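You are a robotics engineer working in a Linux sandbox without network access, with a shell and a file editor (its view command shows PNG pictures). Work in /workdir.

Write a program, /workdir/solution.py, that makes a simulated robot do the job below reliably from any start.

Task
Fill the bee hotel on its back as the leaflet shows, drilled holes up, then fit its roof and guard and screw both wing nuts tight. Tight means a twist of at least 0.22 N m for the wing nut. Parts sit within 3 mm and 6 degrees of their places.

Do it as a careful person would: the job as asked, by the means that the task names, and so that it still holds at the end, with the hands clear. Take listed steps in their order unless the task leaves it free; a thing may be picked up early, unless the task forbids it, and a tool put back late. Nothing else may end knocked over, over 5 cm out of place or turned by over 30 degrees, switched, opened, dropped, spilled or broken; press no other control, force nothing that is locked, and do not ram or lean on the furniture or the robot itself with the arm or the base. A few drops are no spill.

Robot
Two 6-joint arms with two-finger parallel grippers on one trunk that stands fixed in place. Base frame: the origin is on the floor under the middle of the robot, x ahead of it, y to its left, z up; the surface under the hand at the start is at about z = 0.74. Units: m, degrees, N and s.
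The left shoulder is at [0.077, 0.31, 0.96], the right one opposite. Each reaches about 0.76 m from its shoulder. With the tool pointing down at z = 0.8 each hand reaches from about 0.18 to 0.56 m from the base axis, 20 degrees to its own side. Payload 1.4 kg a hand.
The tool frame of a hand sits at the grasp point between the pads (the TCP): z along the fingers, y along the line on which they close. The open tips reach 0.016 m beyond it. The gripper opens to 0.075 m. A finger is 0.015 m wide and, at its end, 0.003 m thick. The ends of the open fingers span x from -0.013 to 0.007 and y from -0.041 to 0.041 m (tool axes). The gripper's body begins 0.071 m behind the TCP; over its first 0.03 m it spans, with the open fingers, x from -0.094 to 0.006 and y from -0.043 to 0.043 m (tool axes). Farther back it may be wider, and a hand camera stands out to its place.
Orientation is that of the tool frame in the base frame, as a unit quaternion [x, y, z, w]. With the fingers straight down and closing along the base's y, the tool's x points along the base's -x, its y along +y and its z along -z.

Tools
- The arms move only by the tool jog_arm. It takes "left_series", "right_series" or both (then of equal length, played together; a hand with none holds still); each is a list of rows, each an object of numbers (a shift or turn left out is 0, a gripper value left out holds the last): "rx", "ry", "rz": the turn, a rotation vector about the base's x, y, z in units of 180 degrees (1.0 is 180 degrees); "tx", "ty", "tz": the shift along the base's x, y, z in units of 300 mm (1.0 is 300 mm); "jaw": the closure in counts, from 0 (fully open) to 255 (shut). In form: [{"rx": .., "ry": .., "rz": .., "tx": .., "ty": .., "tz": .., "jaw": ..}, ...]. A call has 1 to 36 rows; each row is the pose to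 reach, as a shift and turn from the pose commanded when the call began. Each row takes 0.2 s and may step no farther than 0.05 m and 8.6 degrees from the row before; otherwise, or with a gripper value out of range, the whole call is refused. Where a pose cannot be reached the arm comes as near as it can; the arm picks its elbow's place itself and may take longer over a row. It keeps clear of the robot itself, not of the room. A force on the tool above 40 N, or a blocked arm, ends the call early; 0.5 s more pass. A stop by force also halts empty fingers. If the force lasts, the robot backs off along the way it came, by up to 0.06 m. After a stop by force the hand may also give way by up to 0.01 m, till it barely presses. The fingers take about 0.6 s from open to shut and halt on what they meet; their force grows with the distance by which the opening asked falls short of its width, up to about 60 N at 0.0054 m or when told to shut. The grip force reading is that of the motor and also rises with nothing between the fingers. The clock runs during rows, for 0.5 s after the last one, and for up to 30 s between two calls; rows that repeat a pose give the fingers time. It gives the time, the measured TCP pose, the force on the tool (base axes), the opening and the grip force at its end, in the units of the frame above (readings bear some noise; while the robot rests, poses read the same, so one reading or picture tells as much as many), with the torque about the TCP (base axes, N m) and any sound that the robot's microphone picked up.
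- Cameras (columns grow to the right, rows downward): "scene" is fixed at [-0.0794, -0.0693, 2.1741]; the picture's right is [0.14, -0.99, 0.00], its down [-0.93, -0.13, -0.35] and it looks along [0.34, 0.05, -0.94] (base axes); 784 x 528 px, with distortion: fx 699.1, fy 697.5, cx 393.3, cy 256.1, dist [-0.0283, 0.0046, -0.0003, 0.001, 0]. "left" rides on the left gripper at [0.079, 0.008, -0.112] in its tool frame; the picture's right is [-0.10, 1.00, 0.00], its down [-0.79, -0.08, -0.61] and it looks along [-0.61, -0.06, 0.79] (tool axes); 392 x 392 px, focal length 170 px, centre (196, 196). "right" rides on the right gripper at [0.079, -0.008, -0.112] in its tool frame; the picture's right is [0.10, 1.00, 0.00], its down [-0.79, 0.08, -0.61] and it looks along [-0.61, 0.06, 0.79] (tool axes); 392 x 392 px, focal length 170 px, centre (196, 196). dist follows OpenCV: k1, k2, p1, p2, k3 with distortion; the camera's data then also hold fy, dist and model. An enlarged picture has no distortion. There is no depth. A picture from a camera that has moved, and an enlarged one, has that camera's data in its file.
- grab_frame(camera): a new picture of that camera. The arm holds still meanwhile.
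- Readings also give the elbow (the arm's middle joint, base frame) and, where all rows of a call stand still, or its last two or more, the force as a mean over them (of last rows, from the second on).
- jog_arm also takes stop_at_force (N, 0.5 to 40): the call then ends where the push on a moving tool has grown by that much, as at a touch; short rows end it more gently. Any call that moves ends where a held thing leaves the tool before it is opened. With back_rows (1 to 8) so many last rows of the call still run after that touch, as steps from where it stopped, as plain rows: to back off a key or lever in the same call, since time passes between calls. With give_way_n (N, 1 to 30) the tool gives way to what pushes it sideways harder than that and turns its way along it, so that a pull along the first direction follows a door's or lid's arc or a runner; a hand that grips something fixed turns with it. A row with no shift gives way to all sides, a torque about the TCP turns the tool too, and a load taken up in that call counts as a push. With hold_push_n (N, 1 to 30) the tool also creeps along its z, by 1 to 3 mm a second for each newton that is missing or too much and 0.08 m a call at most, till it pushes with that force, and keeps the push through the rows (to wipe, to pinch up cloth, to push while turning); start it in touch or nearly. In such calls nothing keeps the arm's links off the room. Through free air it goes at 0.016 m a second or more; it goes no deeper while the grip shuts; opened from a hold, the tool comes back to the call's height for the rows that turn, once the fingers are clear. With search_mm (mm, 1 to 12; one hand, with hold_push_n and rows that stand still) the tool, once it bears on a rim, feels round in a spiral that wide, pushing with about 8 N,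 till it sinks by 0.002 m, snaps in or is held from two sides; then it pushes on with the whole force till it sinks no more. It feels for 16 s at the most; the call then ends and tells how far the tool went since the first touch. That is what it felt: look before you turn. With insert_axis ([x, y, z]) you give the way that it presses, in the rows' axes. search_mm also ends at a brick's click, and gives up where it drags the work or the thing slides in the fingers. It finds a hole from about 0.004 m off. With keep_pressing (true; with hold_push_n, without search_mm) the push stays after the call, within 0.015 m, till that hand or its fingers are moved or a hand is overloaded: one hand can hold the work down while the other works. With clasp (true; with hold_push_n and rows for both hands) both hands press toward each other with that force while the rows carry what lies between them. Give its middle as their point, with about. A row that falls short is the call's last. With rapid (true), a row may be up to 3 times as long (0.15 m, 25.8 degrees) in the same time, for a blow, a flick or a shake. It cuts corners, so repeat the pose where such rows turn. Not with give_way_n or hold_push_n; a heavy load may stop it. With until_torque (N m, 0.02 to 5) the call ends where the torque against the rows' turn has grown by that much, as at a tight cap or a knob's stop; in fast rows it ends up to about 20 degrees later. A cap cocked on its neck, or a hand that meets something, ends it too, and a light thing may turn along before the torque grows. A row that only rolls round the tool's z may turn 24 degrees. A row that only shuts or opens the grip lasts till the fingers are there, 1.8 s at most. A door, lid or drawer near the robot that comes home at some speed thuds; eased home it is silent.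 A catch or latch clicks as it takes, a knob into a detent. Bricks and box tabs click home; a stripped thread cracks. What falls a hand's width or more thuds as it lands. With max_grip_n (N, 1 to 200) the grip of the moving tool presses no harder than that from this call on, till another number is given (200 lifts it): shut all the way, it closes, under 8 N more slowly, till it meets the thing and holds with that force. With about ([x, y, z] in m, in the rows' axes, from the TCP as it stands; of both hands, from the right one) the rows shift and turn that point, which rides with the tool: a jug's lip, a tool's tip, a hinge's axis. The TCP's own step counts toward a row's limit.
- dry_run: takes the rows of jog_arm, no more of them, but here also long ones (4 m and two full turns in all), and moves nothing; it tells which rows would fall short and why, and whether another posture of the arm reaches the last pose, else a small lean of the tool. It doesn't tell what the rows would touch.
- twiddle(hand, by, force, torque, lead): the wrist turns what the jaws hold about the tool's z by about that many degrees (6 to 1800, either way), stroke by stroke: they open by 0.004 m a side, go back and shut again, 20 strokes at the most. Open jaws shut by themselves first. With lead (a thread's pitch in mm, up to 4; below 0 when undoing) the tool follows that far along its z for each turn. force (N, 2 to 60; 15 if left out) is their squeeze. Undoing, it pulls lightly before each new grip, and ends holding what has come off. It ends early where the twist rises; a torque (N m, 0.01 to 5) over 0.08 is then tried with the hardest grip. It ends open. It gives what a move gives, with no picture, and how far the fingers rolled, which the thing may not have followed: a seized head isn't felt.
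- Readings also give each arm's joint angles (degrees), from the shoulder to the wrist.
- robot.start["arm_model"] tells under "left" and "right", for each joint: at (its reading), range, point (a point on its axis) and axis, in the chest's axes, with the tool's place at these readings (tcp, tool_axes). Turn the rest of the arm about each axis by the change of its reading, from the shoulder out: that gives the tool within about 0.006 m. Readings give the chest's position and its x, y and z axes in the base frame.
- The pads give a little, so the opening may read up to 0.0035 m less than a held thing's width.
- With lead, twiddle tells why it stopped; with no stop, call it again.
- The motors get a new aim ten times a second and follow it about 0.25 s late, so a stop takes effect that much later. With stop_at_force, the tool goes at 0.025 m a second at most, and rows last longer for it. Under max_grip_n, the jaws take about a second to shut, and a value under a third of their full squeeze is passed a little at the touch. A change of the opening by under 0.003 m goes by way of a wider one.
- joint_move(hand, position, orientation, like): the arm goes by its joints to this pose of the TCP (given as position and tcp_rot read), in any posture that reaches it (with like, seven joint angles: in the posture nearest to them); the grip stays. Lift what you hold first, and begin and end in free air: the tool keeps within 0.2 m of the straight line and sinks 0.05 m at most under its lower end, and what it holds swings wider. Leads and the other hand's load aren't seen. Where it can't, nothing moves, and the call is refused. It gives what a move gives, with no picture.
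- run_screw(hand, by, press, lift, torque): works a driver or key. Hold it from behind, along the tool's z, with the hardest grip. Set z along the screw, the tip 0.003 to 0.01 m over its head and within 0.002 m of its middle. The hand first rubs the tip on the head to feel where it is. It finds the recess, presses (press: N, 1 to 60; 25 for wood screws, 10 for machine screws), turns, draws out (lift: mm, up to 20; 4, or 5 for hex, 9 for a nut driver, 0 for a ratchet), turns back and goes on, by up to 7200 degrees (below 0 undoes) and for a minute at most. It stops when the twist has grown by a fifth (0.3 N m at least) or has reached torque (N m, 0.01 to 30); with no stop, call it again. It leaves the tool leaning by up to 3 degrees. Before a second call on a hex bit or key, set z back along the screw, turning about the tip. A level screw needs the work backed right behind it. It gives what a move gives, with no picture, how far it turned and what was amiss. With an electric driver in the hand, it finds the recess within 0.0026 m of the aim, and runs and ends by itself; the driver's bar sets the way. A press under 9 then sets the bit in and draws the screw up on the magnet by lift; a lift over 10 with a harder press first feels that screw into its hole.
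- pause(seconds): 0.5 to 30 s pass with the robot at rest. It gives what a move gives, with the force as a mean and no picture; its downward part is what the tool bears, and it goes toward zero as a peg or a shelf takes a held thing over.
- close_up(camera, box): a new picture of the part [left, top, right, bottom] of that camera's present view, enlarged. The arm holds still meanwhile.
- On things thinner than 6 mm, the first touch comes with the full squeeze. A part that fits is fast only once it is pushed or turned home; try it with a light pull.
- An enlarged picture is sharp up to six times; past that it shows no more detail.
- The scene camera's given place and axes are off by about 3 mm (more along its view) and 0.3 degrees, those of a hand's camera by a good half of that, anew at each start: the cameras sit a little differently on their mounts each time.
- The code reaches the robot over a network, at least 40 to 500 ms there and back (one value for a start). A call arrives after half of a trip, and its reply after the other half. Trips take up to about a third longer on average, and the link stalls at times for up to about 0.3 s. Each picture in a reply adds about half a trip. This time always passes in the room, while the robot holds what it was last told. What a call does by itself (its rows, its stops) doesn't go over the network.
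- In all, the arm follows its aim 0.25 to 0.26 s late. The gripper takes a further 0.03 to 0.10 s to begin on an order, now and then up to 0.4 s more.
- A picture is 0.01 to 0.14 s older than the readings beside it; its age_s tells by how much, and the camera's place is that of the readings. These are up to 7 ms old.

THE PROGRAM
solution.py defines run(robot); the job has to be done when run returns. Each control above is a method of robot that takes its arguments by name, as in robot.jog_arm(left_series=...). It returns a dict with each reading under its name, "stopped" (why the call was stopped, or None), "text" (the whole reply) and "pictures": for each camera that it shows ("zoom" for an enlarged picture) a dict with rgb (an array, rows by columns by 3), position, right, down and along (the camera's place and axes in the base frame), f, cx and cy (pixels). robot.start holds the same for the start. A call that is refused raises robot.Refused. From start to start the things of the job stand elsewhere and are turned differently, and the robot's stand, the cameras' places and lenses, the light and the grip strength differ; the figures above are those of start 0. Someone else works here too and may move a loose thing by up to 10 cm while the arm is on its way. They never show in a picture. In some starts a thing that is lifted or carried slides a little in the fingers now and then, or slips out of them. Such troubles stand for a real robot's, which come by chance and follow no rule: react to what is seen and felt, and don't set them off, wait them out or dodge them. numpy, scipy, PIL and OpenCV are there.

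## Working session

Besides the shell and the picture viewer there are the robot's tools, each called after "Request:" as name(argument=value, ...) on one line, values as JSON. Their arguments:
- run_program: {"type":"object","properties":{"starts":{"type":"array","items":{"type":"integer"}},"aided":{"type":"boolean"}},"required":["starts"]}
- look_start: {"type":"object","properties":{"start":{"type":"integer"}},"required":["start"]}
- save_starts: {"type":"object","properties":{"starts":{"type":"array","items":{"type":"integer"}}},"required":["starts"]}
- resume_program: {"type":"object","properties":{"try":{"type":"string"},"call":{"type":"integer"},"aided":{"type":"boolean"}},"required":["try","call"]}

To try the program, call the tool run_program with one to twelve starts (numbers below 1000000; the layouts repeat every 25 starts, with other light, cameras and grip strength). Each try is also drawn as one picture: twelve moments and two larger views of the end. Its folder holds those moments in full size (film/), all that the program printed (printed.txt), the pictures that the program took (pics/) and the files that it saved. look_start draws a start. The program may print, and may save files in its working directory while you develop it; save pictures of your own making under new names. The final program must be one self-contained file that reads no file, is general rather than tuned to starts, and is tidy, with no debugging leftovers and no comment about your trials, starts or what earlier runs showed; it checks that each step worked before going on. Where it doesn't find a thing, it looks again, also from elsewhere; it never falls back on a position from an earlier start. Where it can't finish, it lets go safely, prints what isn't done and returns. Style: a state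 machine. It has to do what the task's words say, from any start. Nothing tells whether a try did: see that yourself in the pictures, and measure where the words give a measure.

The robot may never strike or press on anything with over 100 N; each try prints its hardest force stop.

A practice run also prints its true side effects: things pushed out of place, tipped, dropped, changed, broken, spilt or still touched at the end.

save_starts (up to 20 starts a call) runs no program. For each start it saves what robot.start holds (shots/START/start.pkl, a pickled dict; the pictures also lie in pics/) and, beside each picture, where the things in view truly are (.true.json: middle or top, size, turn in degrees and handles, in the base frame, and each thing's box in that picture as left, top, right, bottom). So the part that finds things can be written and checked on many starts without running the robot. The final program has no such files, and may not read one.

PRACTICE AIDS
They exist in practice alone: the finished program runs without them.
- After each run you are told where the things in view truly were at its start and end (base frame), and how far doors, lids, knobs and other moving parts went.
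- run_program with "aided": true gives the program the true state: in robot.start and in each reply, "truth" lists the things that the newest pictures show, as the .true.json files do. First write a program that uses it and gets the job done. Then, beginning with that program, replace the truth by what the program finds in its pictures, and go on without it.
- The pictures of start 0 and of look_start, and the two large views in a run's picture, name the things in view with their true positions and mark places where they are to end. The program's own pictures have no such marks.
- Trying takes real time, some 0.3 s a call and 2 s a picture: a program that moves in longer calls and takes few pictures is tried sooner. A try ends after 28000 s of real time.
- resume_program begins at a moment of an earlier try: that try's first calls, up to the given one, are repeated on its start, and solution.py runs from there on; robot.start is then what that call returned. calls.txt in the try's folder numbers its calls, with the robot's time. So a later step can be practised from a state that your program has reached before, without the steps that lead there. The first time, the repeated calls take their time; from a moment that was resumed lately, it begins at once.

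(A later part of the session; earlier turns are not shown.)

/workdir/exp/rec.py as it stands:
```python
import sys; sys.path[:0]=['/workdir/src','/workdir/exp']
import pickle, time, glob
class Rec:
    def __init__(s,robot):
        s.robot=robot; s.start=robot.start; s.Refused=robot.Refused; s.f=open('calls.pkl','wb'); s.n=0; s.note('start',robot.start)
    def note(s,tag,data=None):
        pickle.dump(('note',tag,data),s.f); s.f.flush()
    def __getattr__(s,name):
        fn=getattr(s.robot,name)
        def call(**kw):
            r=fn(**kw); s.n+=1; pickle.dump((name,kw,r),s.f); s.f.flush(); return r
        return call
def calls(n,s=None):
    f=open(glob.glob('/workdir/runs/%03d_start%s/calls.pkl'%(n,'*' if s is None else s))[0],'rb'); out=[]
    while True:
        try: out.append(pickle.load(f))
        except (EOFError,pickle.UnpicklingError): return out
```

```bash
cd /workdir; cat src/scout.py
```

```text
from calib import *
from planner import *

PARK, STILL = (0.22, 60, 0, 1.12), 6
CASE_STATIONS = [(0.32, -35, 5, 1.08), (0.34, -25, 20, 1.1), (0.28, -50, 12, 1.1)]
CALIBRATION_VIEWS = [(0.27, 15, -25, -60), (0.3, 35, -20, 45), (0.26, 10, 0, 0), (0.32, 40, 0, 0), (0.3, 35, 20, -45),
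                     (0.27, 15, 25, 60)]
SURVEY_STATIONS = ([(0.15, azimuth, 10, 1.09) for azimuth in (40, 5, -30, -62)]
                   + [(0.31, azimuth, 10, 1.07) for azimuth in (-50, -20, 10, 35)]
                   + [(0.39, azimuth, 27, 1.04) for azimuth in (15, -10, -35)])
TILES = [(0, 0, 196, 196), (98, 0, 294, 196), (196, 0, 392, 196)]
SIGHTS = np.array([Z] + [turn(Z, way) @ turn(Y, slant) @ Z for slant in (18, 35, 50) for way in range(0, 360, 30)])
HOTEL_LEVELS = tuple(TABLE + vec(FLOOR, PEG_TOP, RIM - 0.001, RIM + GUARD_PLATE))
PLAUSIBLE = 0.5


class Crew:
    """The two arms, of which one works while the other is parked, or comes over as a helper to look."""

    def __init__(self, robot, world):
        self.world, self.arms = world, [Arm(robot, side) for side in ARM_BASE]
        self.active = self.helper = None

    def idle(self):
        return next(arm for arm in self.arms if arm is not self.active)

    def busy(self):
        """The working hand and its load, as things in the other arm's way."""
        return [Thing(WRIST, self.active.T), *(Thing(self.active.load.thing.kind, body.T) for body in self.active.held())]

    def send(self, arm, q, rest=0, gap=None):
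        way = self.world.route(arm, q, gap, self.busy() if arm is self.helper else ())
        if way is None:
            raise Setback("there is no free way for the arm")
        arm.travel(way, rest, gap)

    def summon(self, q):
        self.helper = self.idle()
        self.send(self.helper, q, STILL)

    def dismiss(self):
        if self.helper is not None:
            self.send(self.helper, self.helper.station(*PARK))
        self.helper = None

    def nearest(self, point):
        return min(self.arms, key=lambda arm: norm(point - ARM_BASE[arm.side]) - 0.05 * (arm is self.active))

    def go(self, arm, q, rest=0, gap=None):
        self.dismiss()
        if self.active is not arm:
            self.park()
        self.active = arm
        self.send(arm, q, rest, gap)

    def park(self):
        if self.active is not None:
            self.go(self.active, self.active.station(*PARK))
        self.active = None


def viewpoints(world, arm, body, distance, count, axis=None, more=()):
    """Joint angles from which the camera sees the body well, each from another side; the first looks along the axis."""
    azimuth = heading(body.middle - ARM_BASE[arm.side])
    turns = np.array([turn(turn(Z, azimuth) @ X, side) @ tool_axes(azimuth, lean, roll)
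                      for lean in range(0, 61, 10) for side in (-25, 0, 25) for roll in (-50, 0, 50)])
    right, down, along = np.moveaxis(-SIGHTS @ turns @ arm.camera[:3, :3], -1, 0)
    which, sight = np.nonzero((np.abs(right) < 0.45 * along) & (np.abs(down + 0.58 * along) < 0.22 * along))
    which, sight, further = np.tile(which, 4), np.tile(sight, 4), np.repeat([0, 0.04, 0.09, 0.16], len(which))
    eyes = body.middle + SIGHTS[sight] * (distance + further)[:, None]
    hands = shifted(np.array([pose(R) for R in turns])[which], eyes - turns[which] @ arm.camera[:3, 3])
    q, probes = arm.joints(hands), apply(body.T, some(body.shape.points, 24))
    others = [other for other in (*world.solids(), *more) if other is not body]
    hidden = np.array([np.any([other.hides(body.middle + distance * way, probes, 0) for other in others
                               if norm(other.middle - body.middle) < other.shape.radius + 0.1] or [probes[:, 0] < 0], 0).mean()
                       for way in SIGHTS])
    cost = 14 * further + 5 * hidden[sight] + excess(-joint_margin(q), -10, 6) + np.abs(q - arm.q).max(1) / 90
    cost[(joint_margin(q) < 3) | (lowest(hands, arm.spheres()) < UNSEEN_TOP + 0.012)] = np.inf
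    usable = np.flatnonzero(np.isfinite(cost))
    if len(usable):
        cost[usable[gaps(hands[usable], arm.spheres()[::3], [*world.without(), *more]).min(1) < 0.025]] = np.inf
    chosen, wish = [], 0 if axis is None else 12 * (1 - np.abs(SIGHTS[sight] @ axis))
    while len(chosen) < count and np.isfinite(cost).any():
        best = np.argmin(cost + (0 if chosen else wish))
        if more and world.route(arm, q[best], more=more) is None:
            cost[sight == sight[best]] = np.inf
            continue
        chosen.append(q[best])
        cost += 40 * (SIGHTS[sight] @ SIGHTS[sight[best]] - math.cos(math.radians(36))).clip(0)
    return chosen


def case_in(view, expected=()):
    """The empty case, wherever the picture shows it in the middle of the table; the arm may still be uncalibrated."""
    def fitted(guess):
        prior = spread(0.02, 0.012, 3, 5)
        return fit_edges([view], CASE.shape, guess, prior, 0.004, start=fit_edges([view], CASE.shape, guess, prior, 0.009).T)

    suggested = Finder([view], vec(0.15, -0.35), vec(0.8, 0.35), 0.004).suggestions(CASE, [], 4)
    guesses = [*expected, *(T @ pose(turn(Z, yaw)) for _, T in suggested for yaw in range(0, 360, 90))]
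    best = Fit(CASE.shape, np.eye(4))
    for _ in range(3):
        best = max([best, *map(fitted, guesses)], key=lambda fit: fit.quality)
        if best.quality > 0.76:
            break
        guesses = [best.T @ pose(turn(Z, yaw), 0.014 * way) for yaw in (0, 180) for way in (0 * X, X, -X, Y, -Y, Z, -Z)]
    return fit_edges([view], CASE.shape, best.T, spread(0.02, 0.02, 5, 5), 0.002)


def shows_holes(view, thing, height):
    """Whether the thing's end face at this height has small dark spots."""
    x, y = np.meshgrid(*[np.arange(-0.025, 0.025, 0.001)] * 2)
    pixels = view.project(apply(thing.T, np.stack([x, y, 0 * x + height], -1))).astype(np.float32)
    face = cv2.remap(view.rgb.mean(2).astype(np.float32), pixels, None, cv2.INTER_LINEAR) + 3
    inside = thing.shape.distance(np.stack([x.ravel(), y.ravel(), np.full(x.size, LENGTH / 2)], 1)) < -0.003
    return (face < 0.7 * cv2.morphologyEx(face, cv2.MORPH_CLOSE, np.ones((11, 11)))).ravel()[inside].mean() > 0.04


class Scout:
    """Takes the pictures and keeps the world up to date with them."""

    def __init__(self, crew):
        self.crew, self.world, self.surveys, self.dismissed = crew, crew.world, 0, []

    def sightings(self, arm):
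        for station in CASE_STATIONS:
            self.crew.go(arm, arm.station(*station), STILL)
            first = case_in(arm.look())
            if first.quality > PLAUSIBLE:
                break
        else:
            raise Setback("the case is not in sight")
        found, case = [], Body(CASE.shape, first.T)
        for aspect in CALIBRATION_VIEWS:
            q = viewpoint(arm, case.middle, *aspect)
            if q is not None:
                self.crew.go(arm, q, STILL)
                view = arm.look(case.middle, 0.3)
                fit = case_in(view, [case.T])
                if fit.quality > 0.68:
                    found.append(Sighting(arm, view, fit))
                    case.T = calibrate(found)[0]
        return found

    def calibrate(self):
        """Learn both arms' errors from pictures of the case."""
        found = [sighting for arm in self.crew.arms for sighting in self.sightings(arm)]
        found = max(([s for s in found if s.case[:3, 0] @ one.case[:3, 0] > 0.97] for one in found), key=len, default=[])
        case, misfits = calibrate(found) if found else (None, [])
        if any(sum(s.arm is arm and misfit < 2.5 for s, misfit in zip(found, misfits)) < 4 for arm in self.crew.arms):
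            raise Setback("the pictures of the case disagree")
        self.world.things.append(Thing(CASE, case))

    def survey(self, wanted):
        """Look over the whole table, each time from other places, and find the fixtures and the loose things anew."""
        world, views = self.world, []
        self.dismissed = self.dismissed if self.surveys % 2 else []
        change = vec(0.02, 7, 0, -0.015) * (0, 1, -1)[self.surveys % 3]
        self.surveys += 1
        for arm in sorted(self.crew.arms, key=lambda arm: arm is not self.crew.active):
            for station in SURVEY_STATIONS:
                self.crew.go(arm, arm.station(*(station + change)), STILL, FULL_GAP)
                views += [arm.crop(tile) for tile in TILES]
        finder = Finder(views)
        kept = FIXED if len(world.hotel()) > 1 else (TRUNK,)
        world.things = [thing for thing in world.things if thing.kind in kept] + world.hotel()
        self.find_hotel(finder)
        for kind in (BENCH, LEAFLET, BOARD):
            if world.one(kind) is None:
                found = finder.sole(kind, world.known())
                if found is None or found.quality < 0.25:
                    raise Setback(f"the {kind.name} is not in sight")
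                world.things += [found, Thing(COUNTER, levelled(found.T, TABLE))] if kind is BENCH else [found]
        self.gather(finder, wanted)

    def gather(self, finder, wanted):
        """Add the missing things that the pictures show on the table or the hotel, then look closely at other specks."""
        world, middle = self.world, self.world.one(CASE).middle[:2]
        self.add(finder, wanted)
        if world.missing(wanted) and len(world.hotel()) > 1:
            self.add(Finder(finder.views, middle - 0.13, middle + 0.13), wanted, HOTEL_LEVELS)
        looks = 2 + sum(world.missing(wanted).values())
        for point in finder.specks(world.known()) if world.missing(wanted) else ():
            explained = any(thing.distance(point[None])[0] < 0.0085 for thing in world.known())
            explained |= any(norm((point - speck)[:2]) < 0.015 for speck in self.dismissed)
            if looks and world.missing(wanted) and not explained:
                looks, count = looks - 1, len(world.things)
                self.add(self.pictures(self.crew.nearest(point), Body(NUT.shape, pose(p=point)), 3, 0.13), wanted)
                self.dismissed += [point] * (len(world.things) == count)

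    def add(self, finder, wanted, supports=(TABLE, TRAY)):
        """Add what the pictures show of the things that are still missing."""
        world = self.world
        for kind in (GUARD, ROOF):
            found = finder.sole(kind, world.known(), 8) if world.missing(wanted)[kind] and TABLE in supports else None
            if found is not None and found.quality > 0.4:
                world.things.append(found)
        small = {kind: count for kind, count in world.missing(wanted).items() if kind not in (GUARD, ROOF)}
        world.things += finder.small(small, world.known(), supports)

    def pictures(self, arm, body, count, size, axis=None):
        views = []
        for q in viewpoints(self.world, arm, body, 0.165 + 0.4 * size, count, axis):
            self.crew.go(arm, q, STILL)
            views.append(arm.look(body.middle, size))
        return Finder(views, body.middle[:2] - size / 2, body.middle[:2] + size / 2)

    def search(self, body, wanted):
        """Look for the missing things around the place where one was last."""
        self.gather(self.pictures(self.crew.nearest(body.middle), body, 4, 2 * body.shape.radius + 0.25), wanted)

    def inspect(self, arm, thing):
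        """Look closely at a loose thing, and at which end is drilled; False if it isn't there."""
        axis = thing.T[:3, 2].copy()
        finder = self.pictures(arm, thing, 2, 2 * thing.shape.radius + 0.05, axis if abs(axis[2]) < 0.5 else None)
        found = finder.again(thing, self.world.known(thing))
        if found.quality < PLAUSIBLE:
            return False
        thing.T = found.T
        if thing.kind in DRILLED:
            facing = [unit(view.eye - thing.middle) @ thing.T[:3, 2] for view in finder.views]
            k = np.argmax(np.abs(facing))
            if abs(facing[k]) < 0.35:
                raise Setback(f"no end of the {thing.kind.name} was in view")
            if shows_holes(finder.views[k], thing, LENGTH * (facing[k] > 0)) != (facing[k] > 0):
                thing.T = thing.T @ END_OVER_END
        return True

    def find_hotel(self, finder):
        landmark = self.world.landmark()
        found = finder.again(landmark, self.world.known(*self.world.hotel()), self.world.hotel())
        if found.quality > 0.4:
            self.world.move(landmark, found.T)
        return found.quality > 0.4

    def search_hotel(self, arm):
        if not self.find_hotel(self.pictures(arm, self.world.landmark(), 3, 0.45)):
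            raise Setback("the case is not in sight")

    def glance(self, arm, thing):
        """Correct a loose thing's pose from where the hand is; False if it isn't there."""
        view, others = arm.look(thing.middle, 2 * thing.shape.radius + 0.03), self.world.solids(thing)
        prior = spread(0.005, 0.0012, 0.8, 4, pivot=thing.middle - thing.T[:3, 3])
        fit = fit_edges([view], thing.shape, thing.T, prior, 0.002, others, sweep(view, thing, others, 0.008))
        if fit.quality > PLAUSIBLE:
            self.world.move(thing, fit.T)
        return fit.quality > PLAUSIBLE

    def hotel_in(self, view, more):
        landmark = self.world.landmark()
        guess = Body(landmark.shape, landmark.T if landmark.tilted else levelled(landmark.T, landmark.support))
        others, prior = self.world.solids(landmark) + more, spread(0.008, 0.003, 0.6, 2)

        def fitted(start):
            rough = fit_edges([view], guess.shape, guess.T, prior, 0.004, others, start)
            return fit_edges([view], guess.shape, guess.T, prior, 0.002, others, rough.T)

        return max(fitted(guess.T), fitted(sweep(view, guess, others, 0.012)), key=lambda fit: fit.quality)

    def see_hotel(self, arm):
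        """Correct the hotel's pose from where the hand is; False if it isn't there."""
        landmark = self.world.landmark()
        fit = self.hotel_in(arm.look(landmark.middle, 0.25), arm.held())
        if fit.quality > PLAUSIBLE:
            self.world.move(landmark, fit.T)
        return fit.quality > PLAUSIBLE

    def side_views(self, arm):
        """The other arm's picture of the load over the hotel, if it gets one. The hotel in it tells where it was taken."""
        crew, landmark, busy = self.crew, self.world.landmark(), self.crew.busy()
        helper, views = crew.idle(), []
        for q in viewpoints(self.world, helper, busy[-1], 0.25, 1, arm.T[:3, 1], busy):
            try:
                crew.summon(q)
            except Setback as trouble:
                print(f"no view from the side: {trouble}")
                break
            view = helper.look((landmark.middle + 2 * busy[-1].middle) / 3, 0.26)
            fit = self.hotel_in(view, [arm.body, busy[-1]])
            view.T = landmark.T @ inv(fit.T) @ view.T
            views += [view] * (fit.quality > PLAUSIBLE)
        crew.dismiss()
        return views

    def see_load(self, arm, beside=()):
        """Measure how the load lies in the fingers; True if it has slid.

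        The hand's own camera sees a slide poorly: without a view from the side it has to fit clearly better."""
        load, body = arm.load, arm.held()[0]
        views, others = [arm.look(body.middle, 2.3 * body.shape.radius + 0.01), *beside], self.world.solids() + [arm.body]
        pivot, slack = -arm.T[:3, :3] @ load.gripped[:3, 3], [0] + [0.001] * len(beside)

        def fitted(hold, give):
            skew = 0.6 * len(views)
            prior = spread((0.001 * give, 0.0015), 0.001 * give, (skew, 0.7 * give * len(views)), skew, arm.T[:3, :3], pivot)
            fit = fit_edges(views, body.shape, arm.T @ hold, prior, 0.002 + 0.001 * give, others, slack=slack)
            return fit_edges(views, body.shape, arm.T @ hold, prior, 0.0015, others, fit.T, slack)

        down = arm.T[:3, :3].T @ -Z * (1, 0, 1)
        holds = [load.gripped @ pose(turn(Z, spin)) for spin in (0, -11, 11, -22, 22)[:5 if load.thing.kind is NUT else 1]]
        fits = [fitted(hold, 1) for hold in holds]
        k = np.argmax([fit.quality - 0.06 * bool(k) for k, fit in enumerate(fits)])
        still = fits[k]
        slid = max((fitted(pose(turn(Y, tilt), depth * down) @ holds[k], 3) for depth in (0, 0.005, 0.01)
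                    for tilt in (0, -7, 7, -14, 14)[:5 if beside else 3]), key=lambda fit: fit.quality)
        margin = 0.01 if beside else 0.2 if load.thing.kind in DIVIDERS else 0.07
        best = slid if slid.quality > max(still.quality + margin, PLAUSIBLE) else still
        load.T = inv(arm.T) @ best.T
        if beside and best.quality > PLAUSIBLE:
            load.gripped = load.T
        return best is slid

    def see_part(self, arm, part):
        """The best match for a fitted part at or above its seat; a nut may be at any turn, and cocked on its stud."""
        view, others = arm.look(part.middle, 2.3 * part.shape.radius + 0.02), self.world.solids(part)

        def best(heights, turns, prior):
            starts = [shifted(part.T, height * Z) @ turned(np.eye(4), R, part.shape.middle) for height in heights for R in turns]
            return max((fit_edges([view], part.shape, start, prior, 0.002, others) for start in starts),
                       key=lambda fit: fit.quality - 4 * abs(fit.middle[2] - part.middle[2]))

        if part.kind is not NUT:
            return best((0, 0.005, 0.01, 0.015, 0.02, 0.026), [UPRIGHT], spread(0.001, 0.003, 1.5, 1))
        spins = [turn(Z, spin) for spin in range(0, 180, 15)]
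        found = best((0.001, 0.005, 0.009, 0.013), spins, spread(0.001, 0.003, 1.5, 8))
        if found.quality < 0.55:
            tilts = [spin @ turn(axis, 20) for spin in spins for axis in (X, -X, Y, -Y)]
            cocked = best((0.005, 0.009), tilts, spread(0.0015, 0.003, 5, 8))
            found = cocked if cocked.quality > found.quality + 0.08 else found
        return found

    def check_seat(self, arm, part, highest):
        """A fitted part as it is seen, None if it isn't. Only if it seems too high are other sides looked at."""
        found = []
        arm.play([arm.aim] * 3)
        near = self.see_hotel(arm)
        if not near:
            self.search_hotel(arm)
        for q in [None] * near + viewpoints(self.world, arm, part, 0.2 + part.shape.radius, 3 - near):
            if q is not None:
                self.crew.go(arm, q, STILL)
                if not self.see_hotel(arm):
                    continue
            seen = self.see_part(arm, part)
            if seen.quality > 0.9 * PLAUSIBLE:
                if seen.middle[2] - part.middle[2] <= highest:
                    return seen
                found.append(seen)
        return max(found, key=lambda fit: fit.quality, default=None)
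```

```bash
cd /workdir; cat src/arm.py src/kinds.py
```

```text
from kin import *
from plan import *

FRICTION_BAND, BACKLASH = vec(0.27, 0.4, 0.3, 0.3, 0.25, 0.22), 0.12
ROW_SHIFT, ROW_TURN, ROW_TIME, MOST_ROWS = 0.047, math.radians(8.2), 0.2, 36
STIFFNESS = np.radians([80, 80, 80, 10, 10, 5])
SHAKES = np.outer([1.2, -1, 0.8, -0.65, 0.5, -0.4, 0.3, -0.2, 0, 0, 0, 0], [0.6, 1, -1, 1, 0.7, 0.7])
FULL_GAP, HEAVY = 0.075, 1.0
NO_PUSH = np.zeros(6)


class Setback(Exception):
    """A step did not work."""


class Slip(Setback):
    """What the hand held has left it."""


class Load:
    """A thing in the hand: its pose in the tool frame as gripped and as last seen, its width, and the weight borne."""

    def __init__(self, thing, T, width):
        self.thing, self.gripped, self.T, self.width, self.weight = thing, T, T, width, thing.kind.weight
        self.misfits = 0


def wrist_play(q):
    """The hand's weight takes up the play of the fourth joint."""
    return np.multiply.outer(0.27 * np.tanh((179 - q[..., 1:4].sum(-1)) / 7), np.eye(6)[3])


def row_cost(A, B):
    """How many rows of the greatest length lie between two poses."""
    d = difference(B, A)
    return max(norm(d[:3]) / ROW_SHIFT, norm(d[3:]) / ROW_TURN, 1e-6)


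def joint_steps(corners):
    """The joint angles at every few degrees along a way."""
    steps = [np.array(corners[0], float)]
    for a, b in zip(corners, corners[1:]):
        steps += list(np.linspace(a, b, int(np.abs(b - a).max() / 3) + 2)[1:])
    return steps


class Arm:
    """One arm: its readings, its calibration, its moves and its camera."""

    def __init__(self, robot, side):
        self.robot, self.side = robot, side
        self.offsets, self.shift, self.mount = np.zeros(6), np.zeros(3), np.zeros(6)
        self.q = self.wood = self.load = None
        self.sag = np.zeros(6)
        self.read(robot.start)
        self.aim = self.q.copy()
        self.lens = robot.start["pictures"][side]
        self.camera = inv(forward(side, self.q)) @ camera_pose(self.lens)

    def follow(self, motors):
        """Take over new motor angles; the first link trails its motor by the backlash."""
        first = motors[0] if self.q is None else np.clip(self.q[0], motors[0] - BACKLASH, motors[0] + BACKLASH)
        self.q = vec(first, *motors[1:])

    def read(self, reply):
        side = self.side
        q = np.array(reply[side + "_joint angles"], float)[[0, 1, 3, 4, 5, 6]]
        scale = np.repeat([1 / 0.0002, 1 / 0.001], 3)
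        miss = difference(pose(quat_matrix(reply[side + "_tcp_rot"]), reply[side + "_position"]), forward(side, q))
        J = jacobian(side, q) * scale[:, None]
        self.follow(q + np.degrees(np.linalg.solve(J.T @ J + np.eye(6) / 0.0007 ** 2, J.T @ (miss * scale))))
        self.gap = reply[side + "_finger_gap"]
        self.reply = reply

    @property
    def T(self):
        """Where the tool truly is."""
        return self.tool(self.q)

    @property
    def body(self):
        return Body(hand_shape(round(self.gap * 1000)), self.T)

    def tool(self, q):
        return shifted(forward(self.side, q + self.offsets + wrist_play(q + self.offsets)), self.shift)

    def joints(self, T):
        """The joint readings at which the tool is truly at T."""
        q = inverse(self.side, shifted(T, -self.shift))
        return q - wrist_play(q) - self.offsets

    def look(self, point=None, size=None):
        """A new picture: the whole view, or an enlarged one that spans `size` metres around the point."""
        if point is None:
            return self.view(self.robot.grab_frame(camera=self.side)["pictures"][self.side])
        local = apply(inv(self.T @ nudged(self.camera, self.mount)), point)
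        scale, width = self.lens["f"] / max(local[2], 0.02), len(self.lens["rgb"])
        half = np.clip(scale * size / 2, width / 12, width / 2)
        u, v = np.clip(scale * local[:2] + (self.lens["cx"], self.lens["cy"]), half, width - half)
        return self.crop([u - half, v - half, u + half, v + half])

    def crop(self, box):
        return self.view(self.robot.close_up(camera=self.side, box=[float(b) for b in box])["pictures"]["zoom"])

    def view(self, data):
        motors = inverse(self.side, camera_pose(data) @ inv(self.camera))
        if np.isfinite(motors).all():
            self.follow(motors)
        view = View(data, self.T @ nudged(self.camera, self.mount), self.body, self.wood)
        self.wood = view.wood
        return view

    def spheres(self, gap=None):
        return hand_spheres(round(1000 * (self.gap if gap is None else gap)), -MIRROR[self.side])

    def outline(self, gap=None):
        """Balls that fill the hand and its load, in the tool frame."""
        load = [placed(self.load.T, self.load.thing.shape.spheres)] if self.load else []
        return np.vstack([self.spheres(gap), *load])

    def held(self):
        return [Body(self.load.thing.shape, self.T @ self.load.T)] if self.load else []

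    def station(self, radius, azimuth, lean, height):
        """Joint angles that put the camera at this distance from the shoulder's axis, `azimuth` to the outer side."""
        R = tool_axes(-MIRROR[self.side] * azimuth, lean)
        eye = ARM_BASE[self.side] * (1, 1, 0) + turn(Z, -MIRROR[self.side] * azimuth) @ vec(radius, 0, height)
        q = self.joints(pose(R, eye - R @ self.camera[:3, 3]))
        if not q[2] > STRETCHED + 2:
            return self.station(radius - 0.01, azimuth, lean, height)
        return np.clip(q, JOINT_LOW + 1, JOINT_HIGH - 1)

    def command(self, q, push=NO_PUSH, bearing=0.0):
        """What to ask of the soft joints so that they rest at q and exert the push (force, torque).

        They carry the load, or let it press on its support with `bearing` newtons."""
        if self.load is not None:
            lever = forward(self.side, q)[:3, :3] @ apply(self.load.T, self.load.thing.shape.middle)
            push = push + (self.load.weight - bearing) * np.append(Z, cross(lever, Z))
        return q + self.sag + (jacobian(self.side, q).T @ push / STIFFNESS if push.any() else 0)

    def play(self, path, gap=None, **options):
        """Command these joint angles row by row; False if the twist asked for ended the move."""
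        if not np.isfinite(path).all():
            raise Setback("the way is out of reach")
        corners, path = [self.aim] + list(np.clip(path, JOINT_LOW, JOINT_HIGH)), []
        for a, b in zip(corners, corners[1:]):
            rows = row_cost(forward(self.side, a), forward(self.side, b)) / (2.9 if options.get("rapid") else 1.02)
            path += list(np.linspace(a, b, int(rows) + 2)[1:])
        for first in range(0, len(path), MOST_ROWS):
            part, start = path[first:first + MOST_ROWS], forward(self.side, self.aim)
            steps = [difference(forward(self.side, q), start) / np.repeat([0.3, math.pi], 3) for q in part]
            rows = [dict(zip(("tx", "ty", "tz", "rx", "ry", "rz"), map(float, step))) for step in steps]
            if gap is not None:
                rows = [dict(row, jaw=int(np.clip(round(255 * (1 - gap / FULL_GAP)), 0, 255))) for row in rows]
            self.read(self.robot.jog_arm(**{self.side + "_series": rows}, **options))
            stop = self.reply["stopped"] or next((key for key in self.reply if "out of reach" in key), None)
            self.aim = self.q.copy() if stop else part[-1]
            if stop and "until_torque" in options and "torque grew" in stop:
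                return False
            self.check_load(stop)
            if stop:
                raise Setback(stop)
        return True

    def check_load(self, doubt):
        if self.load is not None and doubt:
            self.read(self.robot.pause(seconds=1.5))
        if self.load is not None and self.gap < self.load.width - 0.006:
            raise Slip(f"the {self.load.thing.kind.name} left the fingers")

    def jump(self, q):
        """Go by the joints; afterwards the commanded pose is known exactly."""
        T = forward(self.side, q)
        self.read(self.robot.joint_move(hand=self.side, position=T[:3, 3].tolist(),
                                        orientation=matrix_quat(T[:3, :3]).tolist()))
        self.aim = np.array(q)

    def timed(self, corners, speed=1.0):
        """Rows from the present command through these joint angles that start and end gently."""
        fine = joint_steps([self.aim] + list(corners))
        poses = [forward(self.side, q) for q in fine]
        cost = np.cumsum([0] + [row_cost(a, b) for a, b in zip(poses, poses[1:])]) / speed
        count = 1
        while True:
            pace = np.minimum(np.minimum(np.arange(count) + 1, count - np.arange(count)) / 3, 1)
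            if pace.sum() >= cost[-1]:
                break
            count += 1
        marks = np.cumsum(pace) / pace.sum() * cost[-1]
        return list(np.stack([np.interp(marks, cost, joint) for joint in np.transpose(fine)], 1))

    def travel(self, corners, rest=0, gap=None):
        """Swing through these joint angles, and wait for `rest` rows at the last."""
        aims = [self.command(q) for q in corners]
        aims[-1] += FRICTION_BAND * np.sign(aims[-1] - ([self.aim] + aims)[-2])
        heavy = self.load is not None and self.load.weight > HEAVY
        self.play(self.timed(aims, 0.5 if heavy else 1.0) + aims[-1:] * rest, gap)

    def settle(self, T, tolerance, tries=2):
        """Bring the tool to T: a fading shake works the joints out of their friction, and what remains is learnt."""
        q = self.joints(T)
        for _ in range(tries):
            aim = self.command(q)
            self.play(self.timed([aim]) + list(aim + SHAKES))
            miss = norm((self.T - T)[:3, 3])
            self.sag = np.clip(self.sag + (q - self.q) * (0.9 if miss > 0.003 else 0.5), -2.5, 2.5)
            if miss < tolerance:
                break

    def glide(self, A, B, speed, rest=True):
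        """Move the tool straight from A to B, leading it by the joints' friction; at rest the lead is dropped."""
        d = difference(B, A)
        count = max(2, math.ceil(max(norm(d[:3]), 0.15 * norm(d[3:])) / speed / ROW_TIME))
        line = self.joints(np.array([between(A, B, s) for s in np.linspace(0, 1, count + 1)]))
        if not np.isfinite(line).all():
            raise Setback("the way is out of reach")
        lead = FRICTION_BAND * np.clip((line[-1] - line[0]) / 0.4, -1, 1)
        path = [self.command(q) + lead for q in line[1:]]
        self.play(path + path[-1:] * 2 + ([path[-1] - lead] if rest else []))

    def led(self, poses, bearing=0.0):
        """Rows through these tool poses that lead each joint by its friction."""
        line = self.joints(np.array(poses))
        return [self.command(q, bearing=bearing) + FRICTION_BAND * np.clip((q - last) / 0.2, -1, 1)
                for last, q in zip(line, line[1:])]

    def wiggle(self, T, bearing, radius, swings, rounds):
        """Let the load bear down, and swing it out from T and back while going round, rocking about the vertical."""
        def aside(s):
            way = vec(math.cos(rounds * s), math.sin(rounds * s), 0, 0, 0, 3 * math.sin(15 * s))
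            return nudged(T, radius * math.sin(swings * s) * way)

        self.play(self.led([aside(s) for s in np.linspace(0, math.pi, MOST_ROWS + 1)], bearing))

    def push(self, force, twist=0.0):
        """Press down and twist clockwise from where the tool is, without forcing it sideways."""
        aim = self.command(self.q, vec(0, 0, -force, 0, 0, -twist))
        self.play(self.timed([aim], 0.3) + [aim] * 2)

    def take(self, load):
        self.load = load
        if load.weight > HEAVY:
            self.push(0)

    def open(self, gap):
        """Open the fingers; if they meet something on the way, ease them back so that they don't cling to it."""
        self.load, before = None, self.gap
        self.play([self.aim], gap)
        if self.gap < gap - 0.0015:
            self.play([self.aim], max(self.gap - 0.002, (before + self.gap) / 2))

    def shut(self, force):
        self.play([self.aim], 0.0, max_grip_n=force)
from things import *

UPRIGHT, LYING, ON_EDGE = np.eye(3), turn(Y, 90), turn(X, 90)
END_OVER_END = pose(turn(Y, 180), LENGTH * Z)
HALF_TURN = range(0, 180, 12)
SKEWS = vec(0, -7, 7, -14, 14, -21, 21, -28, 28)


class Grip:
    """A pinch at a point of a thing, which lies `beyond` the TCP. The fingers slant from its axis toward `way`.

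    T is the hand's pose in the thing's frame. Shut from a skewed pose, the pads turn the thing to match."""

    def __init__(self, width, point, way, slant, beyond=0.008, cost=0.0, frame=np.eye(4)):
        R, point = tool_axes(way, slant), vec(*point)
        T = pose(R, point - beyond * R[:, 2])
        self.skewed = frame @ np.array([turned(T, turn(cross(R[:, 1], Z), skew), point) for skew in SKEWS])
        self.T, self.width, self.cost = self.skewed[0], width, cost


def top_grips(widths, frames=(np.eye(4),)):
    """Pinches near the top of a filling, for its width across each way."""
    return [Grip(width, (0, 0, LENGTH - depth), way, slant, beyond, cost + 40 * (width - min(widths.values())), frame)
            for way, width in widths.items() for frame in frames for slant in range(-90, 91, 5)
            for depth, beyond, cost in ((0.004, 0.008, 0.4), (0.008, 0.011, 0.8), (0.018, 0.0105, 0.2), (0.018, 0.006, 0.0))]


def divider_grips():
    return [Grip(0.0078, (x, 0, LENGTH - depth), 0, slant, cost=cost + abs(x) * 50)
            for x in (-0.04, -0.02, -0.012, 0.012, 0.02, 0.04) for slant in range(-30, 31, 10) for depth, cost in ((0.011, 0), (0.005, 0.5))]


def case_grips():
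    spots = [(0.0157, (x, b * 0.0662), 0) for x in (-0.04, -0.014, 0.014, 0.04) for b in (-1, 1)]
    spots += [(0.0159, (a * 0.077, y), 90) for y in (-0.03, 0.03) for a in (-1, 1)]
    return [Grip(width, (*point, RIM - depth), way + back, slant, cost=cost + 30 * min(map(abs, point)))
            for width, point, way in spots for back in (0, 180) for slant in range(-20, 41, 10)
            for depth, cost in ((0.014, 0), (0.004, 4))]


def roof_grips():
    grips = []
    for a in (-1, 1):
        along = unit([a * ROOF_FOOT, -ROOF_APEX, 0])
        ridge = vec(0, ROOF_APEX + ROOF_BOARD / abs(along[0]) / 2, ROOF_TOP - 0.011)
        grips += [Grip(ROOF_BOARD, ridge + away * along, heading(along) + back, slant, cost=40 * away)
                  for away in (0.025, 0.04, 0.055) for back in (0, 180) for slant in range(-30, 51, 10)]
    return grips


def nut_grips():
    hub = [Grip(0.0144, (0, 0, 0.011), 0, slant) for slant in range(-60, 61, 10)]
    wings = [Grip(0.0354, (0, 0, 0.0135), 90, way * slant, 0.0125, 2.0) for way in (-1, 1) for slant in range(50, 141, 5)]
    return hub + wings


class Kind:
    """A sort of thing. A posture is a way in which it rests, the turns about the vertical that look different,
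    and the height of its outline. The tint is its redness and yellowness beside the table's."""

    def __init__(self, name, shape, postures, tint=None, grips=(), turns=1, reversible=False, weight=0.0, squeeze=20):
        self.name, self.shape, self.postures, self.tint = name, shape, postures, tint
        self.grips, self.weight, self.squeeze = grips, weight, squeeze
        self.symmetries = np.array([pose(turn(Z, 360 * k / turns)) @ flip for k in range(turns)
                                    for flip in (np.eye(4), END_OVER_END)[:1 + reversible]])

    def resting(self, R, x, y, support):
        """Its pose when it rests, turned by R, with its middle over (x, y)."""
        middle = R @ self.shape.middle
        return pose(R, vec(x - middle[0], y - middle[1], support - (self.shape.corners @ R[2]).min()))


def round_postures(radius):
    return [(UPRIGHT, [0], LENGTH), (LYING, HALF_TURN, 1.2 * radius)]


BOTH_ENDS = (np.eye(4), END_OVER_END)
DIVIDER_POSTURES = [(UPRIGHT, range(0, 180, 3), LENGTH)]
TRUNK, WRIST = Kind("trunk", trunk_shape(), []), Kind("wrist", wrist_shape(), [])
COUNTER = Kind("counter", counter_shape(), [])
BENCH = Kind("tray", tray_shape(), [(UPRIGHT, np.arange(-6, 6.1, 0.75), 0.004)])
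BOARD = Kind("parts board", board_shape(), [(UPRIGHT, np.arange(-15, 15.1, 1.5), 0.008)])
LEAFLET = Kind("leaflet", leaflet_shape(), [(UPRIGHT, np.arange(-25, 25.1, 1), 0.003)], (-0.1, -0.1))
CASE = Kind("case", case_shape(), [(UPRIGHT, range(0, 180, 6), RIM)], (0.1, -0.02), case_grips(), weight=5.4, squeeze=60)
LONG_DIVIDER = Kind("long divider", divider_shape(0.0735, True), DIVIDER_POSTURES, None, divider_grips(), 2, weight=0.3, squeeze=55)
SHORT_DIVIDER = Kind("short divider", divider_shape(0.0625, False), DIVIDER_POSTURES, None, divider_grips(), 2, weight=0.3, squeeze=55)
CANE = Kind("bamboo cane", pipe_shape(0.009, 0.0054), round_postures(0.009), (0.01, 0.2), top_grips({0: 0.018}), 24, True)
TUBE = Kind("nesting tube", pipe_shape(0.012, 0.0089), round_postures(0.012), (0.08, 0.07), top_grips({0: 0.024}), 24, True)
BLOCK = Kind("drilled block", block_shape(), [(UPRIGHT, HALF_TURN, LENGTH), (LYING, HALF_TURN, 0.029), (ON_EDGE, HALF_TURN, 0.051)],
             None, top_grips({0: 0.0508, 90: 0.0288}, BOTH_ENDS), 2, weight=0.4, squeeze=35)
LOG = Kind("birch log", log_shape(), round_postures(0.025), None, top_grips({0: 0.05}, BOTH_ENDS), 24, weight=0.6, squeeze=35)
ROOF = Kind("roof", roof_shape(), [(UPRIGHT, range(0, 360, 4), ROOF_TOP)], (-0.3, 0.0), roof_grips(), weight=2.0, squeeze=55)
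GUARD = Kind("guard", guard_shape(), [(UPRIGHT, range(0, 180, 4), GUARD_PLATE)], (-0.3, 0.0),
             [Grip(0.0112, (0, 0, 0.018), 0, slant) for slant in range(-20, 31, 10)], 2, weight=0.5, squeeze=35)
NUT = Kind("wing nut", nut_shape(), [(UPRIGHT, HALF_TURN, 0.014), (turn(X, 107), range(0, 360, 15), 0.009)], (0.03, 0.25),
           nut_grips(), 2)
GROUND, FIXED, DRILLED = (BENCH, BOARD), (TRUNK, COUNTER, BENCH, BOARD, LEAFLET), (BLOCK, LOG)
DIVIDERS, PIPES = (LONG_DIVIDER, SHORT_DIVIDER), (CANE, TUBE)


class Place:
    """Where a part belongs, in the case's frame, and how far aside it may be and still go in. On its way down it may
    catch on the case at the levels in `catches`. It may be let go at any of the heights in `releases` above its place."""

    def __init__(self, kind, point, play, catches, releases=(0.0, 0.009, 0.0165, 0.019), yaws=(0,)):
        self.kind, self.T, self.play, self.releases = kind, pose(turn(Z, yaws[0]), point), play, releases
        self.catches = np.subtract(catches, point[2])
        self.entry = self.catches[0]
        self.turns = np.array([pose(turn(Z, yaw - yaws[0])) @ same for yaw in yaws for same in kind.symmetries])


ROOF_PLACE = Place(ROOF, (0, 0.0838, 0), 0.0009, [RIM - TONGUE_FOOT - 0.001, LUG_TOP - TONGUE_FOOT - 0.001], [0])
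PLACES = [Place(LONG_DIVIDER, (0, 0, FLOOR), 0.0007, [STUD_TOP - 0.002, RIM], [0]),
          Place(SHORT_DIVIDER, (0, 0, FLOOR), 0.0007, [RIM], [0], [90]),
          *(Place(CANE, (*peg, FLOOR), 0.0023, [RIM, PEG_TOP]) for peg in CANE_PEGS),
          *(Place(TUBE, (*peg, FLOOR), 0.0022, [RIM, PEG_TOP]) for peg in TUBE_PEGS),
          *(Place(BLOCK, (x, -0.031, FLOOR), 0.0012, [RIM, SEPARATOR_TOP]) for x in (0.0196, 0.0534)),
          Place(LOG, (-0.0365, 0.031, FLOOR), 0.002, [RIM]),
          ROOF_PLACE,
          Place(GUARD, (0, 0, RIM), 0.0007, [STUD_TOP], [0]),
          *(Place(NUT, (a * STUD_X, 0, RIM + GUARD_PLATE), 0.0008, [STUD_TOP], [0.006], range(0, 180, 15)) for a in (1, -1))]
```

```bash
cd /workdir; cat exp/devrun.py; cat exp/lg.py; cat exp/cl.py
```

```text
# development wrapper: logs, overlays, state pickles, resume
import os; os.environ['OMP_NUM_THREADS']='1'; os.environ['OPENBLAS_NUM_THREADS']='1'
import sys; sys.path[:0]=['/workdir/src','/workdir/exp']
import pickle,time,glob,fcntl,traceback,functools
import job as J, scout as S, handle as H, kinds as K, arm as A, find as F, planner as P, fit as FT
from job import *
from rec import Rec,calls
cv2.setNumThreads(1); np.set_printoptions(precision=1,suppress=True,linewidth=200)
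KINDS={k.name:k for k in vars(K).values() if isinstance(k,Kind)}
OBJ={('kind',n):k for n,k in KINDS.items()}; OBJ.update({('shape',n):k.shape for n,k in KINDS.items()}); OBJ.update({('place',i):p for i,p in enumerate(PLACES)})
IDS={id(o):k for k,o in OBJ.items()}
class Pk(pickle.Pickler):
    def persistent_id(s,o): return ('robot',0) if o is G.robot else IDS.get(id(o))
class Up(pickle.Unpickler):
    def persistent_load(s,k): return G.robot if k[0]=='robot' else OBJ[tuple(k)]
class G: robot=None; log=None; job=None; view=None; base=0; pics=True; fits=[]
def mm(d): return np.round(d*np.repeat([1000,57.3],3),1)
def log(*a): print(*a,file=G.log,flush=True)
def clock(): return max(a.reply['clock'] for a in G.job.crew.arms)
def ncall(): return G.base+G.robot.n
def draw(v,bodies,others=(),scale=1.5,col=(0,255,255)):
    im=cv2.resize(v.rgb,None,fx=scale,fy=scale,interpolation=cv2.INTER_CUBIC)
    for b in bodies:
        try: Pt,_,_=visible_edges(v,b,[o for o in others if o is not b])
        except Exception: continue
        for u in v.project(apply(b.T,Pt)): cv2.circle(im,(int((u[0]+.5)*scale*16-8),int((u[1]+.5)*scale*16-8)),12,col,-1,cv2.LINE_AA,4)
    return im
def snap(tag,v,bodies,others=()):
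    if G.pics: cv2.imwrite('ov/%04d_%s.jpg'%(ncall(),tag),draw(v,bodies,others)[...,::-1],[1,88])
def where(t): return '%s (%.3f %.3f %.3f) yaw %.0f tilt %.0f'%(t.kind.name,*t.middle,heading(t.T[:,0]),angle_between(t.T[:3,2],Z))
def wrap_(cls,name):
    def deco(f):
        orig=getattr(cls,name); setattr(cls,name,lambda *a,**k:f(orig,*a,**k))
    return deco
@wrap_(Arm,'view')
def _(o,s,d): G.view=o(s,d); return G.view
def _fit(*a,**k): f=FT.fit_edges(*a,**k); G.fits.append(f); G.fits=G.fits[-80:]; return f
S.fit_edges=_fit
@wrap_(Scout,'glance')
def _(o,s,arm,t):
    T=t.T; r=o(s,arm,t); f=G.fits[-1]; log('    glance',ncall(),'q%.2f'%f.quality,mm(difference(f.T,T))); snap('glance',G.view,[f],s.world.solids(t)); return r
@wrap_(Scout,'hotel_in')
def _(o,s,*a): f=o(s,*a); G.fits.append(f); return f
@wrap_(Scout,'see_hotel')
def _(o,s,arm):
    t=s.world.landmark(); T=t.T; r=o(s,arm); f=G.fits[-1]; G.hotel='hotel %d q%.2f %s'%(ncall(),f.quality,mm(difference(f.T,T)))
    if not arm.load or not r: log('    '+G.hotel)
    snap('hotel',G.view,[f],s.world.solids(t)+arm.held()); return r
@wrap_(Scout,'see_load')
def _(o,s,arm,beside=()):
    T=arm.load.gripped; G.fits=[]; r=o(s,arm,beside); b=arm.held()[0]; rel=G.job.release; e=''; ff=min(G.fits,key=lambda f:norm(difference(f.T,b.T)))
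    for v in beside: snap('side',v,[b],s.world.solids()+[arm.body])
    if rel is not None and rel.place:
        c=s.world.one(CASE).T; foot=b.middle-b.T[:3,2]*np.sign(b.T[2,2])*b.shape.half[2]; want=apply(rel.place.T,b.shape.middle*(1,1,0))
        e='foot %s'%((apply(inv(c),foot)-want)*1000)
    log('   ',getattr(G,'hotel',''),'%s q%.2f'%('both' if beside else 'load',ff.quality),mm(difference(arm.load.T,T)),'SLID' if r else '',e); G.hotel=''; snap('load',G.view,[b],s.world.solids()); return r
@wrap_(Scout,'side_views')
def _(o,s,arm):
    n=ncall(); G.fits=[]; r=o(s,arm); c=s.world.landmark()
    if G.fits: f=G.fits[-1]; log('    side q%.2f'%f.quality,mm(difference(f.T,c.T)),'across %.2f'%abs(unit(G.view.eye-arm.T[:3,3])@arm.T[:3,1]))
    else: log('    side NONE')
    return r
@wrap_(Scout,'see_part')
def _(o,s,arm,t,*a):
    f=o(s,arm,t,*a); log('    part',ncall(),'q%.2f'%f.quality,mm(difference(f.T,t.T))); snap('part',G.view,[f],s.world.solids(t)); return f
@wrap_(Finder,'again')
def _(o,s,t,*a):
    f=o(s,t,*a); log('    again',ncall(),'q%.2f'%f.quality,len(s.views),mm(np.r_[f.middle-t.middle,difference(f.T,t.T)[3:]]))
    for k,v in enumerate(s.views[:3] if len(s.views)<9 else []): snap('again%d'%k,v,[f])
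    return f
@wrap_(Scout,'add')
def _(o,s,finder,w,*a):
    before=list(s.world.things); t0=time.process_time(); o(s,finder,w,*a)
    log('    found',', '.join('%s(%.3f %.3f t%.0f q%.2f)'%(t.kind.name.split()[-1],*t.middle[:2],angle_between(t.T[:3,2],Z),t.quality) for t in s.world.things if t not in before or t.kind in FIXED[2:] and len(finder.views)>9),'missing',{k.name:n for k,n in s.world.missing(w).items()},'%.0fs'%(time.process_time()-t0))
    if G.pics:
        p=finder.plan(TRAY+.03); im=np.clip((p.colour.astype(np.float32)**2-.02)*300,0,255).astype(np.uint8)
        for t in s.world.known():
            for u in ((apply(t.T,t.shape.points)[:,:2]-p.low)/p.cell).astype(int): cv2.circle(im,(int(u[1]),int(u[0])),0,(0,255,255))
        cv2.imwrite('ov/%04d_plan.jpg'%ncall(),im[::-1,::-1,::-1])
_cal=S.calibrate
def cal(f):
    r=_cal(f)
    if len({x.arm for x in f})>1: log('    calib',r[1],*[(a.side,a.offsets,a.shift*1000) for a in G.job.crew.arms])
    return r
S.calibrate=cal
@wrap_(Job,'plan')
def _(o,s,things):
    t0=time.process_time(); t=o(s,things)
    if t is None: log('    plan NONE')
    elif s.state is State.INSPECT or t.thing is not s.thing:
        rel=t.release; log('    plan',t.arm.side[0],where(t.thing),'r%.2f lean %.0f skew %.0f gap %.0f ->'%(norm((t.thing.middle-ARM_BASE[t.arm.side])[:2]),lean_of(t.T),math.degrees(norm(difference(t.hand,t.grip.T)[3:])),t.gap*1e3),'place' if rel.place else 'spot (%.2f %.2f) yaw %.0f tilt %.0f'%(*rel.T[:2,3],heading(rel.T[:,0]),angle_between(rel.T[:3,2],Z)),'lean %.0f cost %.1f %.1fs'%(lean_of(rel.T@t.grip.T),t.cost,time.process_time()-t0))
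    return t
@wrap_(Handler,'grasp')
def _(o,s,t):
    e=mm(difference(t.arm.T,t.T))
    try: o(s,t)
    finally: log('    grasp',ncall(),e,'gap %.1f of %.1f'%(t.arm.gap*1e3,t.grip.width*1e3),'sag',t.arm.sag)
@wrap_(Handler,'lower')
def _(o,s,arm,place,line,top,goal):
    G.trace=[]; G.line=(line,goal)
    try: r=o(s,arm,place,line,top,goal)
    finally: G.line=None
    log('    lower',ncall(),'goal %.0f'%(goal*1e3),'ok' if r else 'STUCK',' '.join(G.trace)); return r
G.line=None
for nm in ('glide','wiggle'):
    def mk(nm):
        def f(o,s,*a,**k):
            o(s,*a,**k)
            if G.line:
                line,goal=G.line; c=G.job.world.one(CASE).T; b=s.load.thing.shape; pt=np.r_[b.middle[:2],b.middle[2]-b.half[2]*np.sign((s.T@s.load.T)[2,2])]
                d=c[:3,:3].T@(apply(s.T@s.load.T,pt)-apply(line(goal)@s.load.T,pt))*1000; G.trace.append('%s(%.1f %.1f %.0f)'%('w' if nm=='wiggle' else '',d[0],d[1],d[2]+goal*1000))
        return f
    wrap_(Arm,nm)(mk(nm))
@wrap_(Handler,'tighten')
def _(o,s,arm):
    q=arm.q[5]; n=ncall(); G.tw=[]; r=o(s,arm); log('    tighten',n,r,'q6 %.0f -> %.0f'%(q,arm.q[5]),' '.join(G.tw)); G.tw=None; return r
G.tw=None
@wrap_(Arm,'push')
def _(o,s,f,t=0.0):
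    o(s,f,t)
    if G.tw is not None and t: G.tw.append('%.2f'%(MIRROR[s.side]*(s.aim-s.sag-s.q)[5]*STIFFNESS[5]))
@wrap_(Arm,'read')
def _(o,s,r):
    o(s,r)
    if G.log and r is not G.robot.start:
        for l in r['text'].split('\n'):
            if any(w in l for w in ('sound','heard','stopped','out of reach')): log('      !',ncall(),l[:170])
@wrap_(Job,'setback')
def _(o,s,t): log('  SETBACK',ncall(),type(t).__name__,t); return o(s,t)
@wrap_(Finder,'sole')
def _(o,s,*a): hold_lock(s); return o(s,*a)
G.lock=None
def hold_lock(finder):
    if len(finder.views)>9 and G.lock is None: G.lock=open('/tmp/lock%d'%(os.getpid()%2),'w'); fcntl.flock(G.lock,fcntl.LOCK_EX)
class Stop(Exception): pass
def load_state(name,n):
    return Up(open('/workdir/runs/%s/st/%04d.pkl'%(name,n),'rb')).load()
def upgrade(j):
    j.crew.__dict__.setdefault('helper',None); j.planner.__dict__.setdefault('covered',None)
    if j.world.one(BENCH) and not j.world.one(COUNTER): j.world.things.append(Thing(COUNTER,levelled(j.world.one(BENCH).T,TABLE)))
def main(robot,resume=None,stop=None,edit=None):
    G.robot=Rec(robot); G.log=open('log.txt','w'); os.makedirs('ov',exist_ok=True); os.makedirs('st',exist_ok=True)
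    if resume: G.job=load_state(*resume); G.base=resume[1]; upgrade(G.job)
    else: G.job=Job(G.robot)
    if edit: edit(G.job)
    last=[None]
    def enter(name):
        def f(o,s):
            if G.lock: G.lock.close(); G.lock=None
            if last[0]!=ncall(): last[0]=ncall(); Pk(open('st/%04d.pkl'%ncall(),'wb')).dump(s)
            if name!='choose' or True: log('%s %d t%.0f cpu%.0f #%d'%(name.upper(),ncall(),clock(),time.process_time(),len(PLACES)-len(s.places)))
            if stop and stop(s) or os.path.exists('/workdir/STOP') or os.path.exists('STOP'): raise Stop
            return o(s)
        return f
    for st in State:
        if st is not State.END: wrap_(Job,st.name.lower())(enter(st.name.lower()))
    try: G.job.run()
    except Stop: print('stopped')
    except Exception: log(traceback.format_exc()); print(traceback.format_exc()[-500:])
import sys,re
run=sys.argv[1]; a=int(sys.argv[2]) if len(sys.argv)>2 else 0; b=int(sys.argv[3]) if len(sys.argv)>3 else 9999; full=len(sys.argv)>4
n=0; out=[]
for l in open('/workdir/runs/%s/log.txt'%run):
    l=l.rstrip(); m=re.match(r'([A-Z]+) (\d+) t(\d+)',l)
    if m:
        n=int(m[2])
        if a<=n<=b and m[1] not in ('INSPECT','PICK','VERIFY','CARRY') or full and a<=n<=b: out.append('%s %s t%s'%m.groups())
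        continue
    if not a<=n<=b: continue
    l=re.sub(r'\s+',' ',l).replace('[ ','[').replace('-0. ','0 ').replace('. ',' ').replace('.]',']')
    if not full:
        l=re.sub(r' sag .*','',l); l=re.sub(r'(hotel \d+ q\S+) \[.*?\]',r'\1',l)
        if l.startswith(' plan') and out and any(o[:18]==l[:18] for o in out[-2:]): out=[o for k,o in enumerate(out) if not(k>=len(out)-2 and o[:18]==l[:18])]
    out.append(l[:260] if 'found' not in l else (l if full else ' found .. '+l[l.index('missing'):]))
s=''
for o in out: s+=('\n' if o[0]!=' ' or o.startswith((' plan',' SETB',' lower',' tight')) else ' |')+o.strip()
print(s)
import sys,pickle,numpy as np,os
np.set_printoptions(precision=1,suppress=True,linewidth=220)
name=sys.argv[1]; a,b=int(sys.argv[2]),int(sys.argv[3]); f=open('/workdir/runs/%s/calls.pkl'%name,'rb'); n=min(int(x[:4]) for x in os.listdir('/workdir/runs/%s/st'%name))
while n<b:
    c=pickle.load(f)
    if c[0]=='note': continue
    n+=1
    if n>=a and 'clock' in c[2] and 'left_position' in c[2]:
        s='left' if 'left_series' in c[1] else 'right' if 'right_series' in c[1] else None
        if s is None: print(n,c[0],c[2]['clock']); continue
        r=c[2]; rows=c[1][s+'_series']; l=rows[-1]
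        print(n,s[0],'t%.1f'%r['clock'],len(rows),'cmd',np.array([l['tx'],l['ty'],l['tz']])*300,np.array([l['rx'],l['ry'],l['rz']])*180,l.get('jaw',''),'p',np.array(r[s+'_position'])*1000,'q',np.array(r[s+'_joint angles'])[[0,1,3,4,5,6]],'F',np.array(r[s+'_ft_force']),'gap %.1f'%(r[s+'_finger_gap']*1e3),r['stopped'] or '')
```

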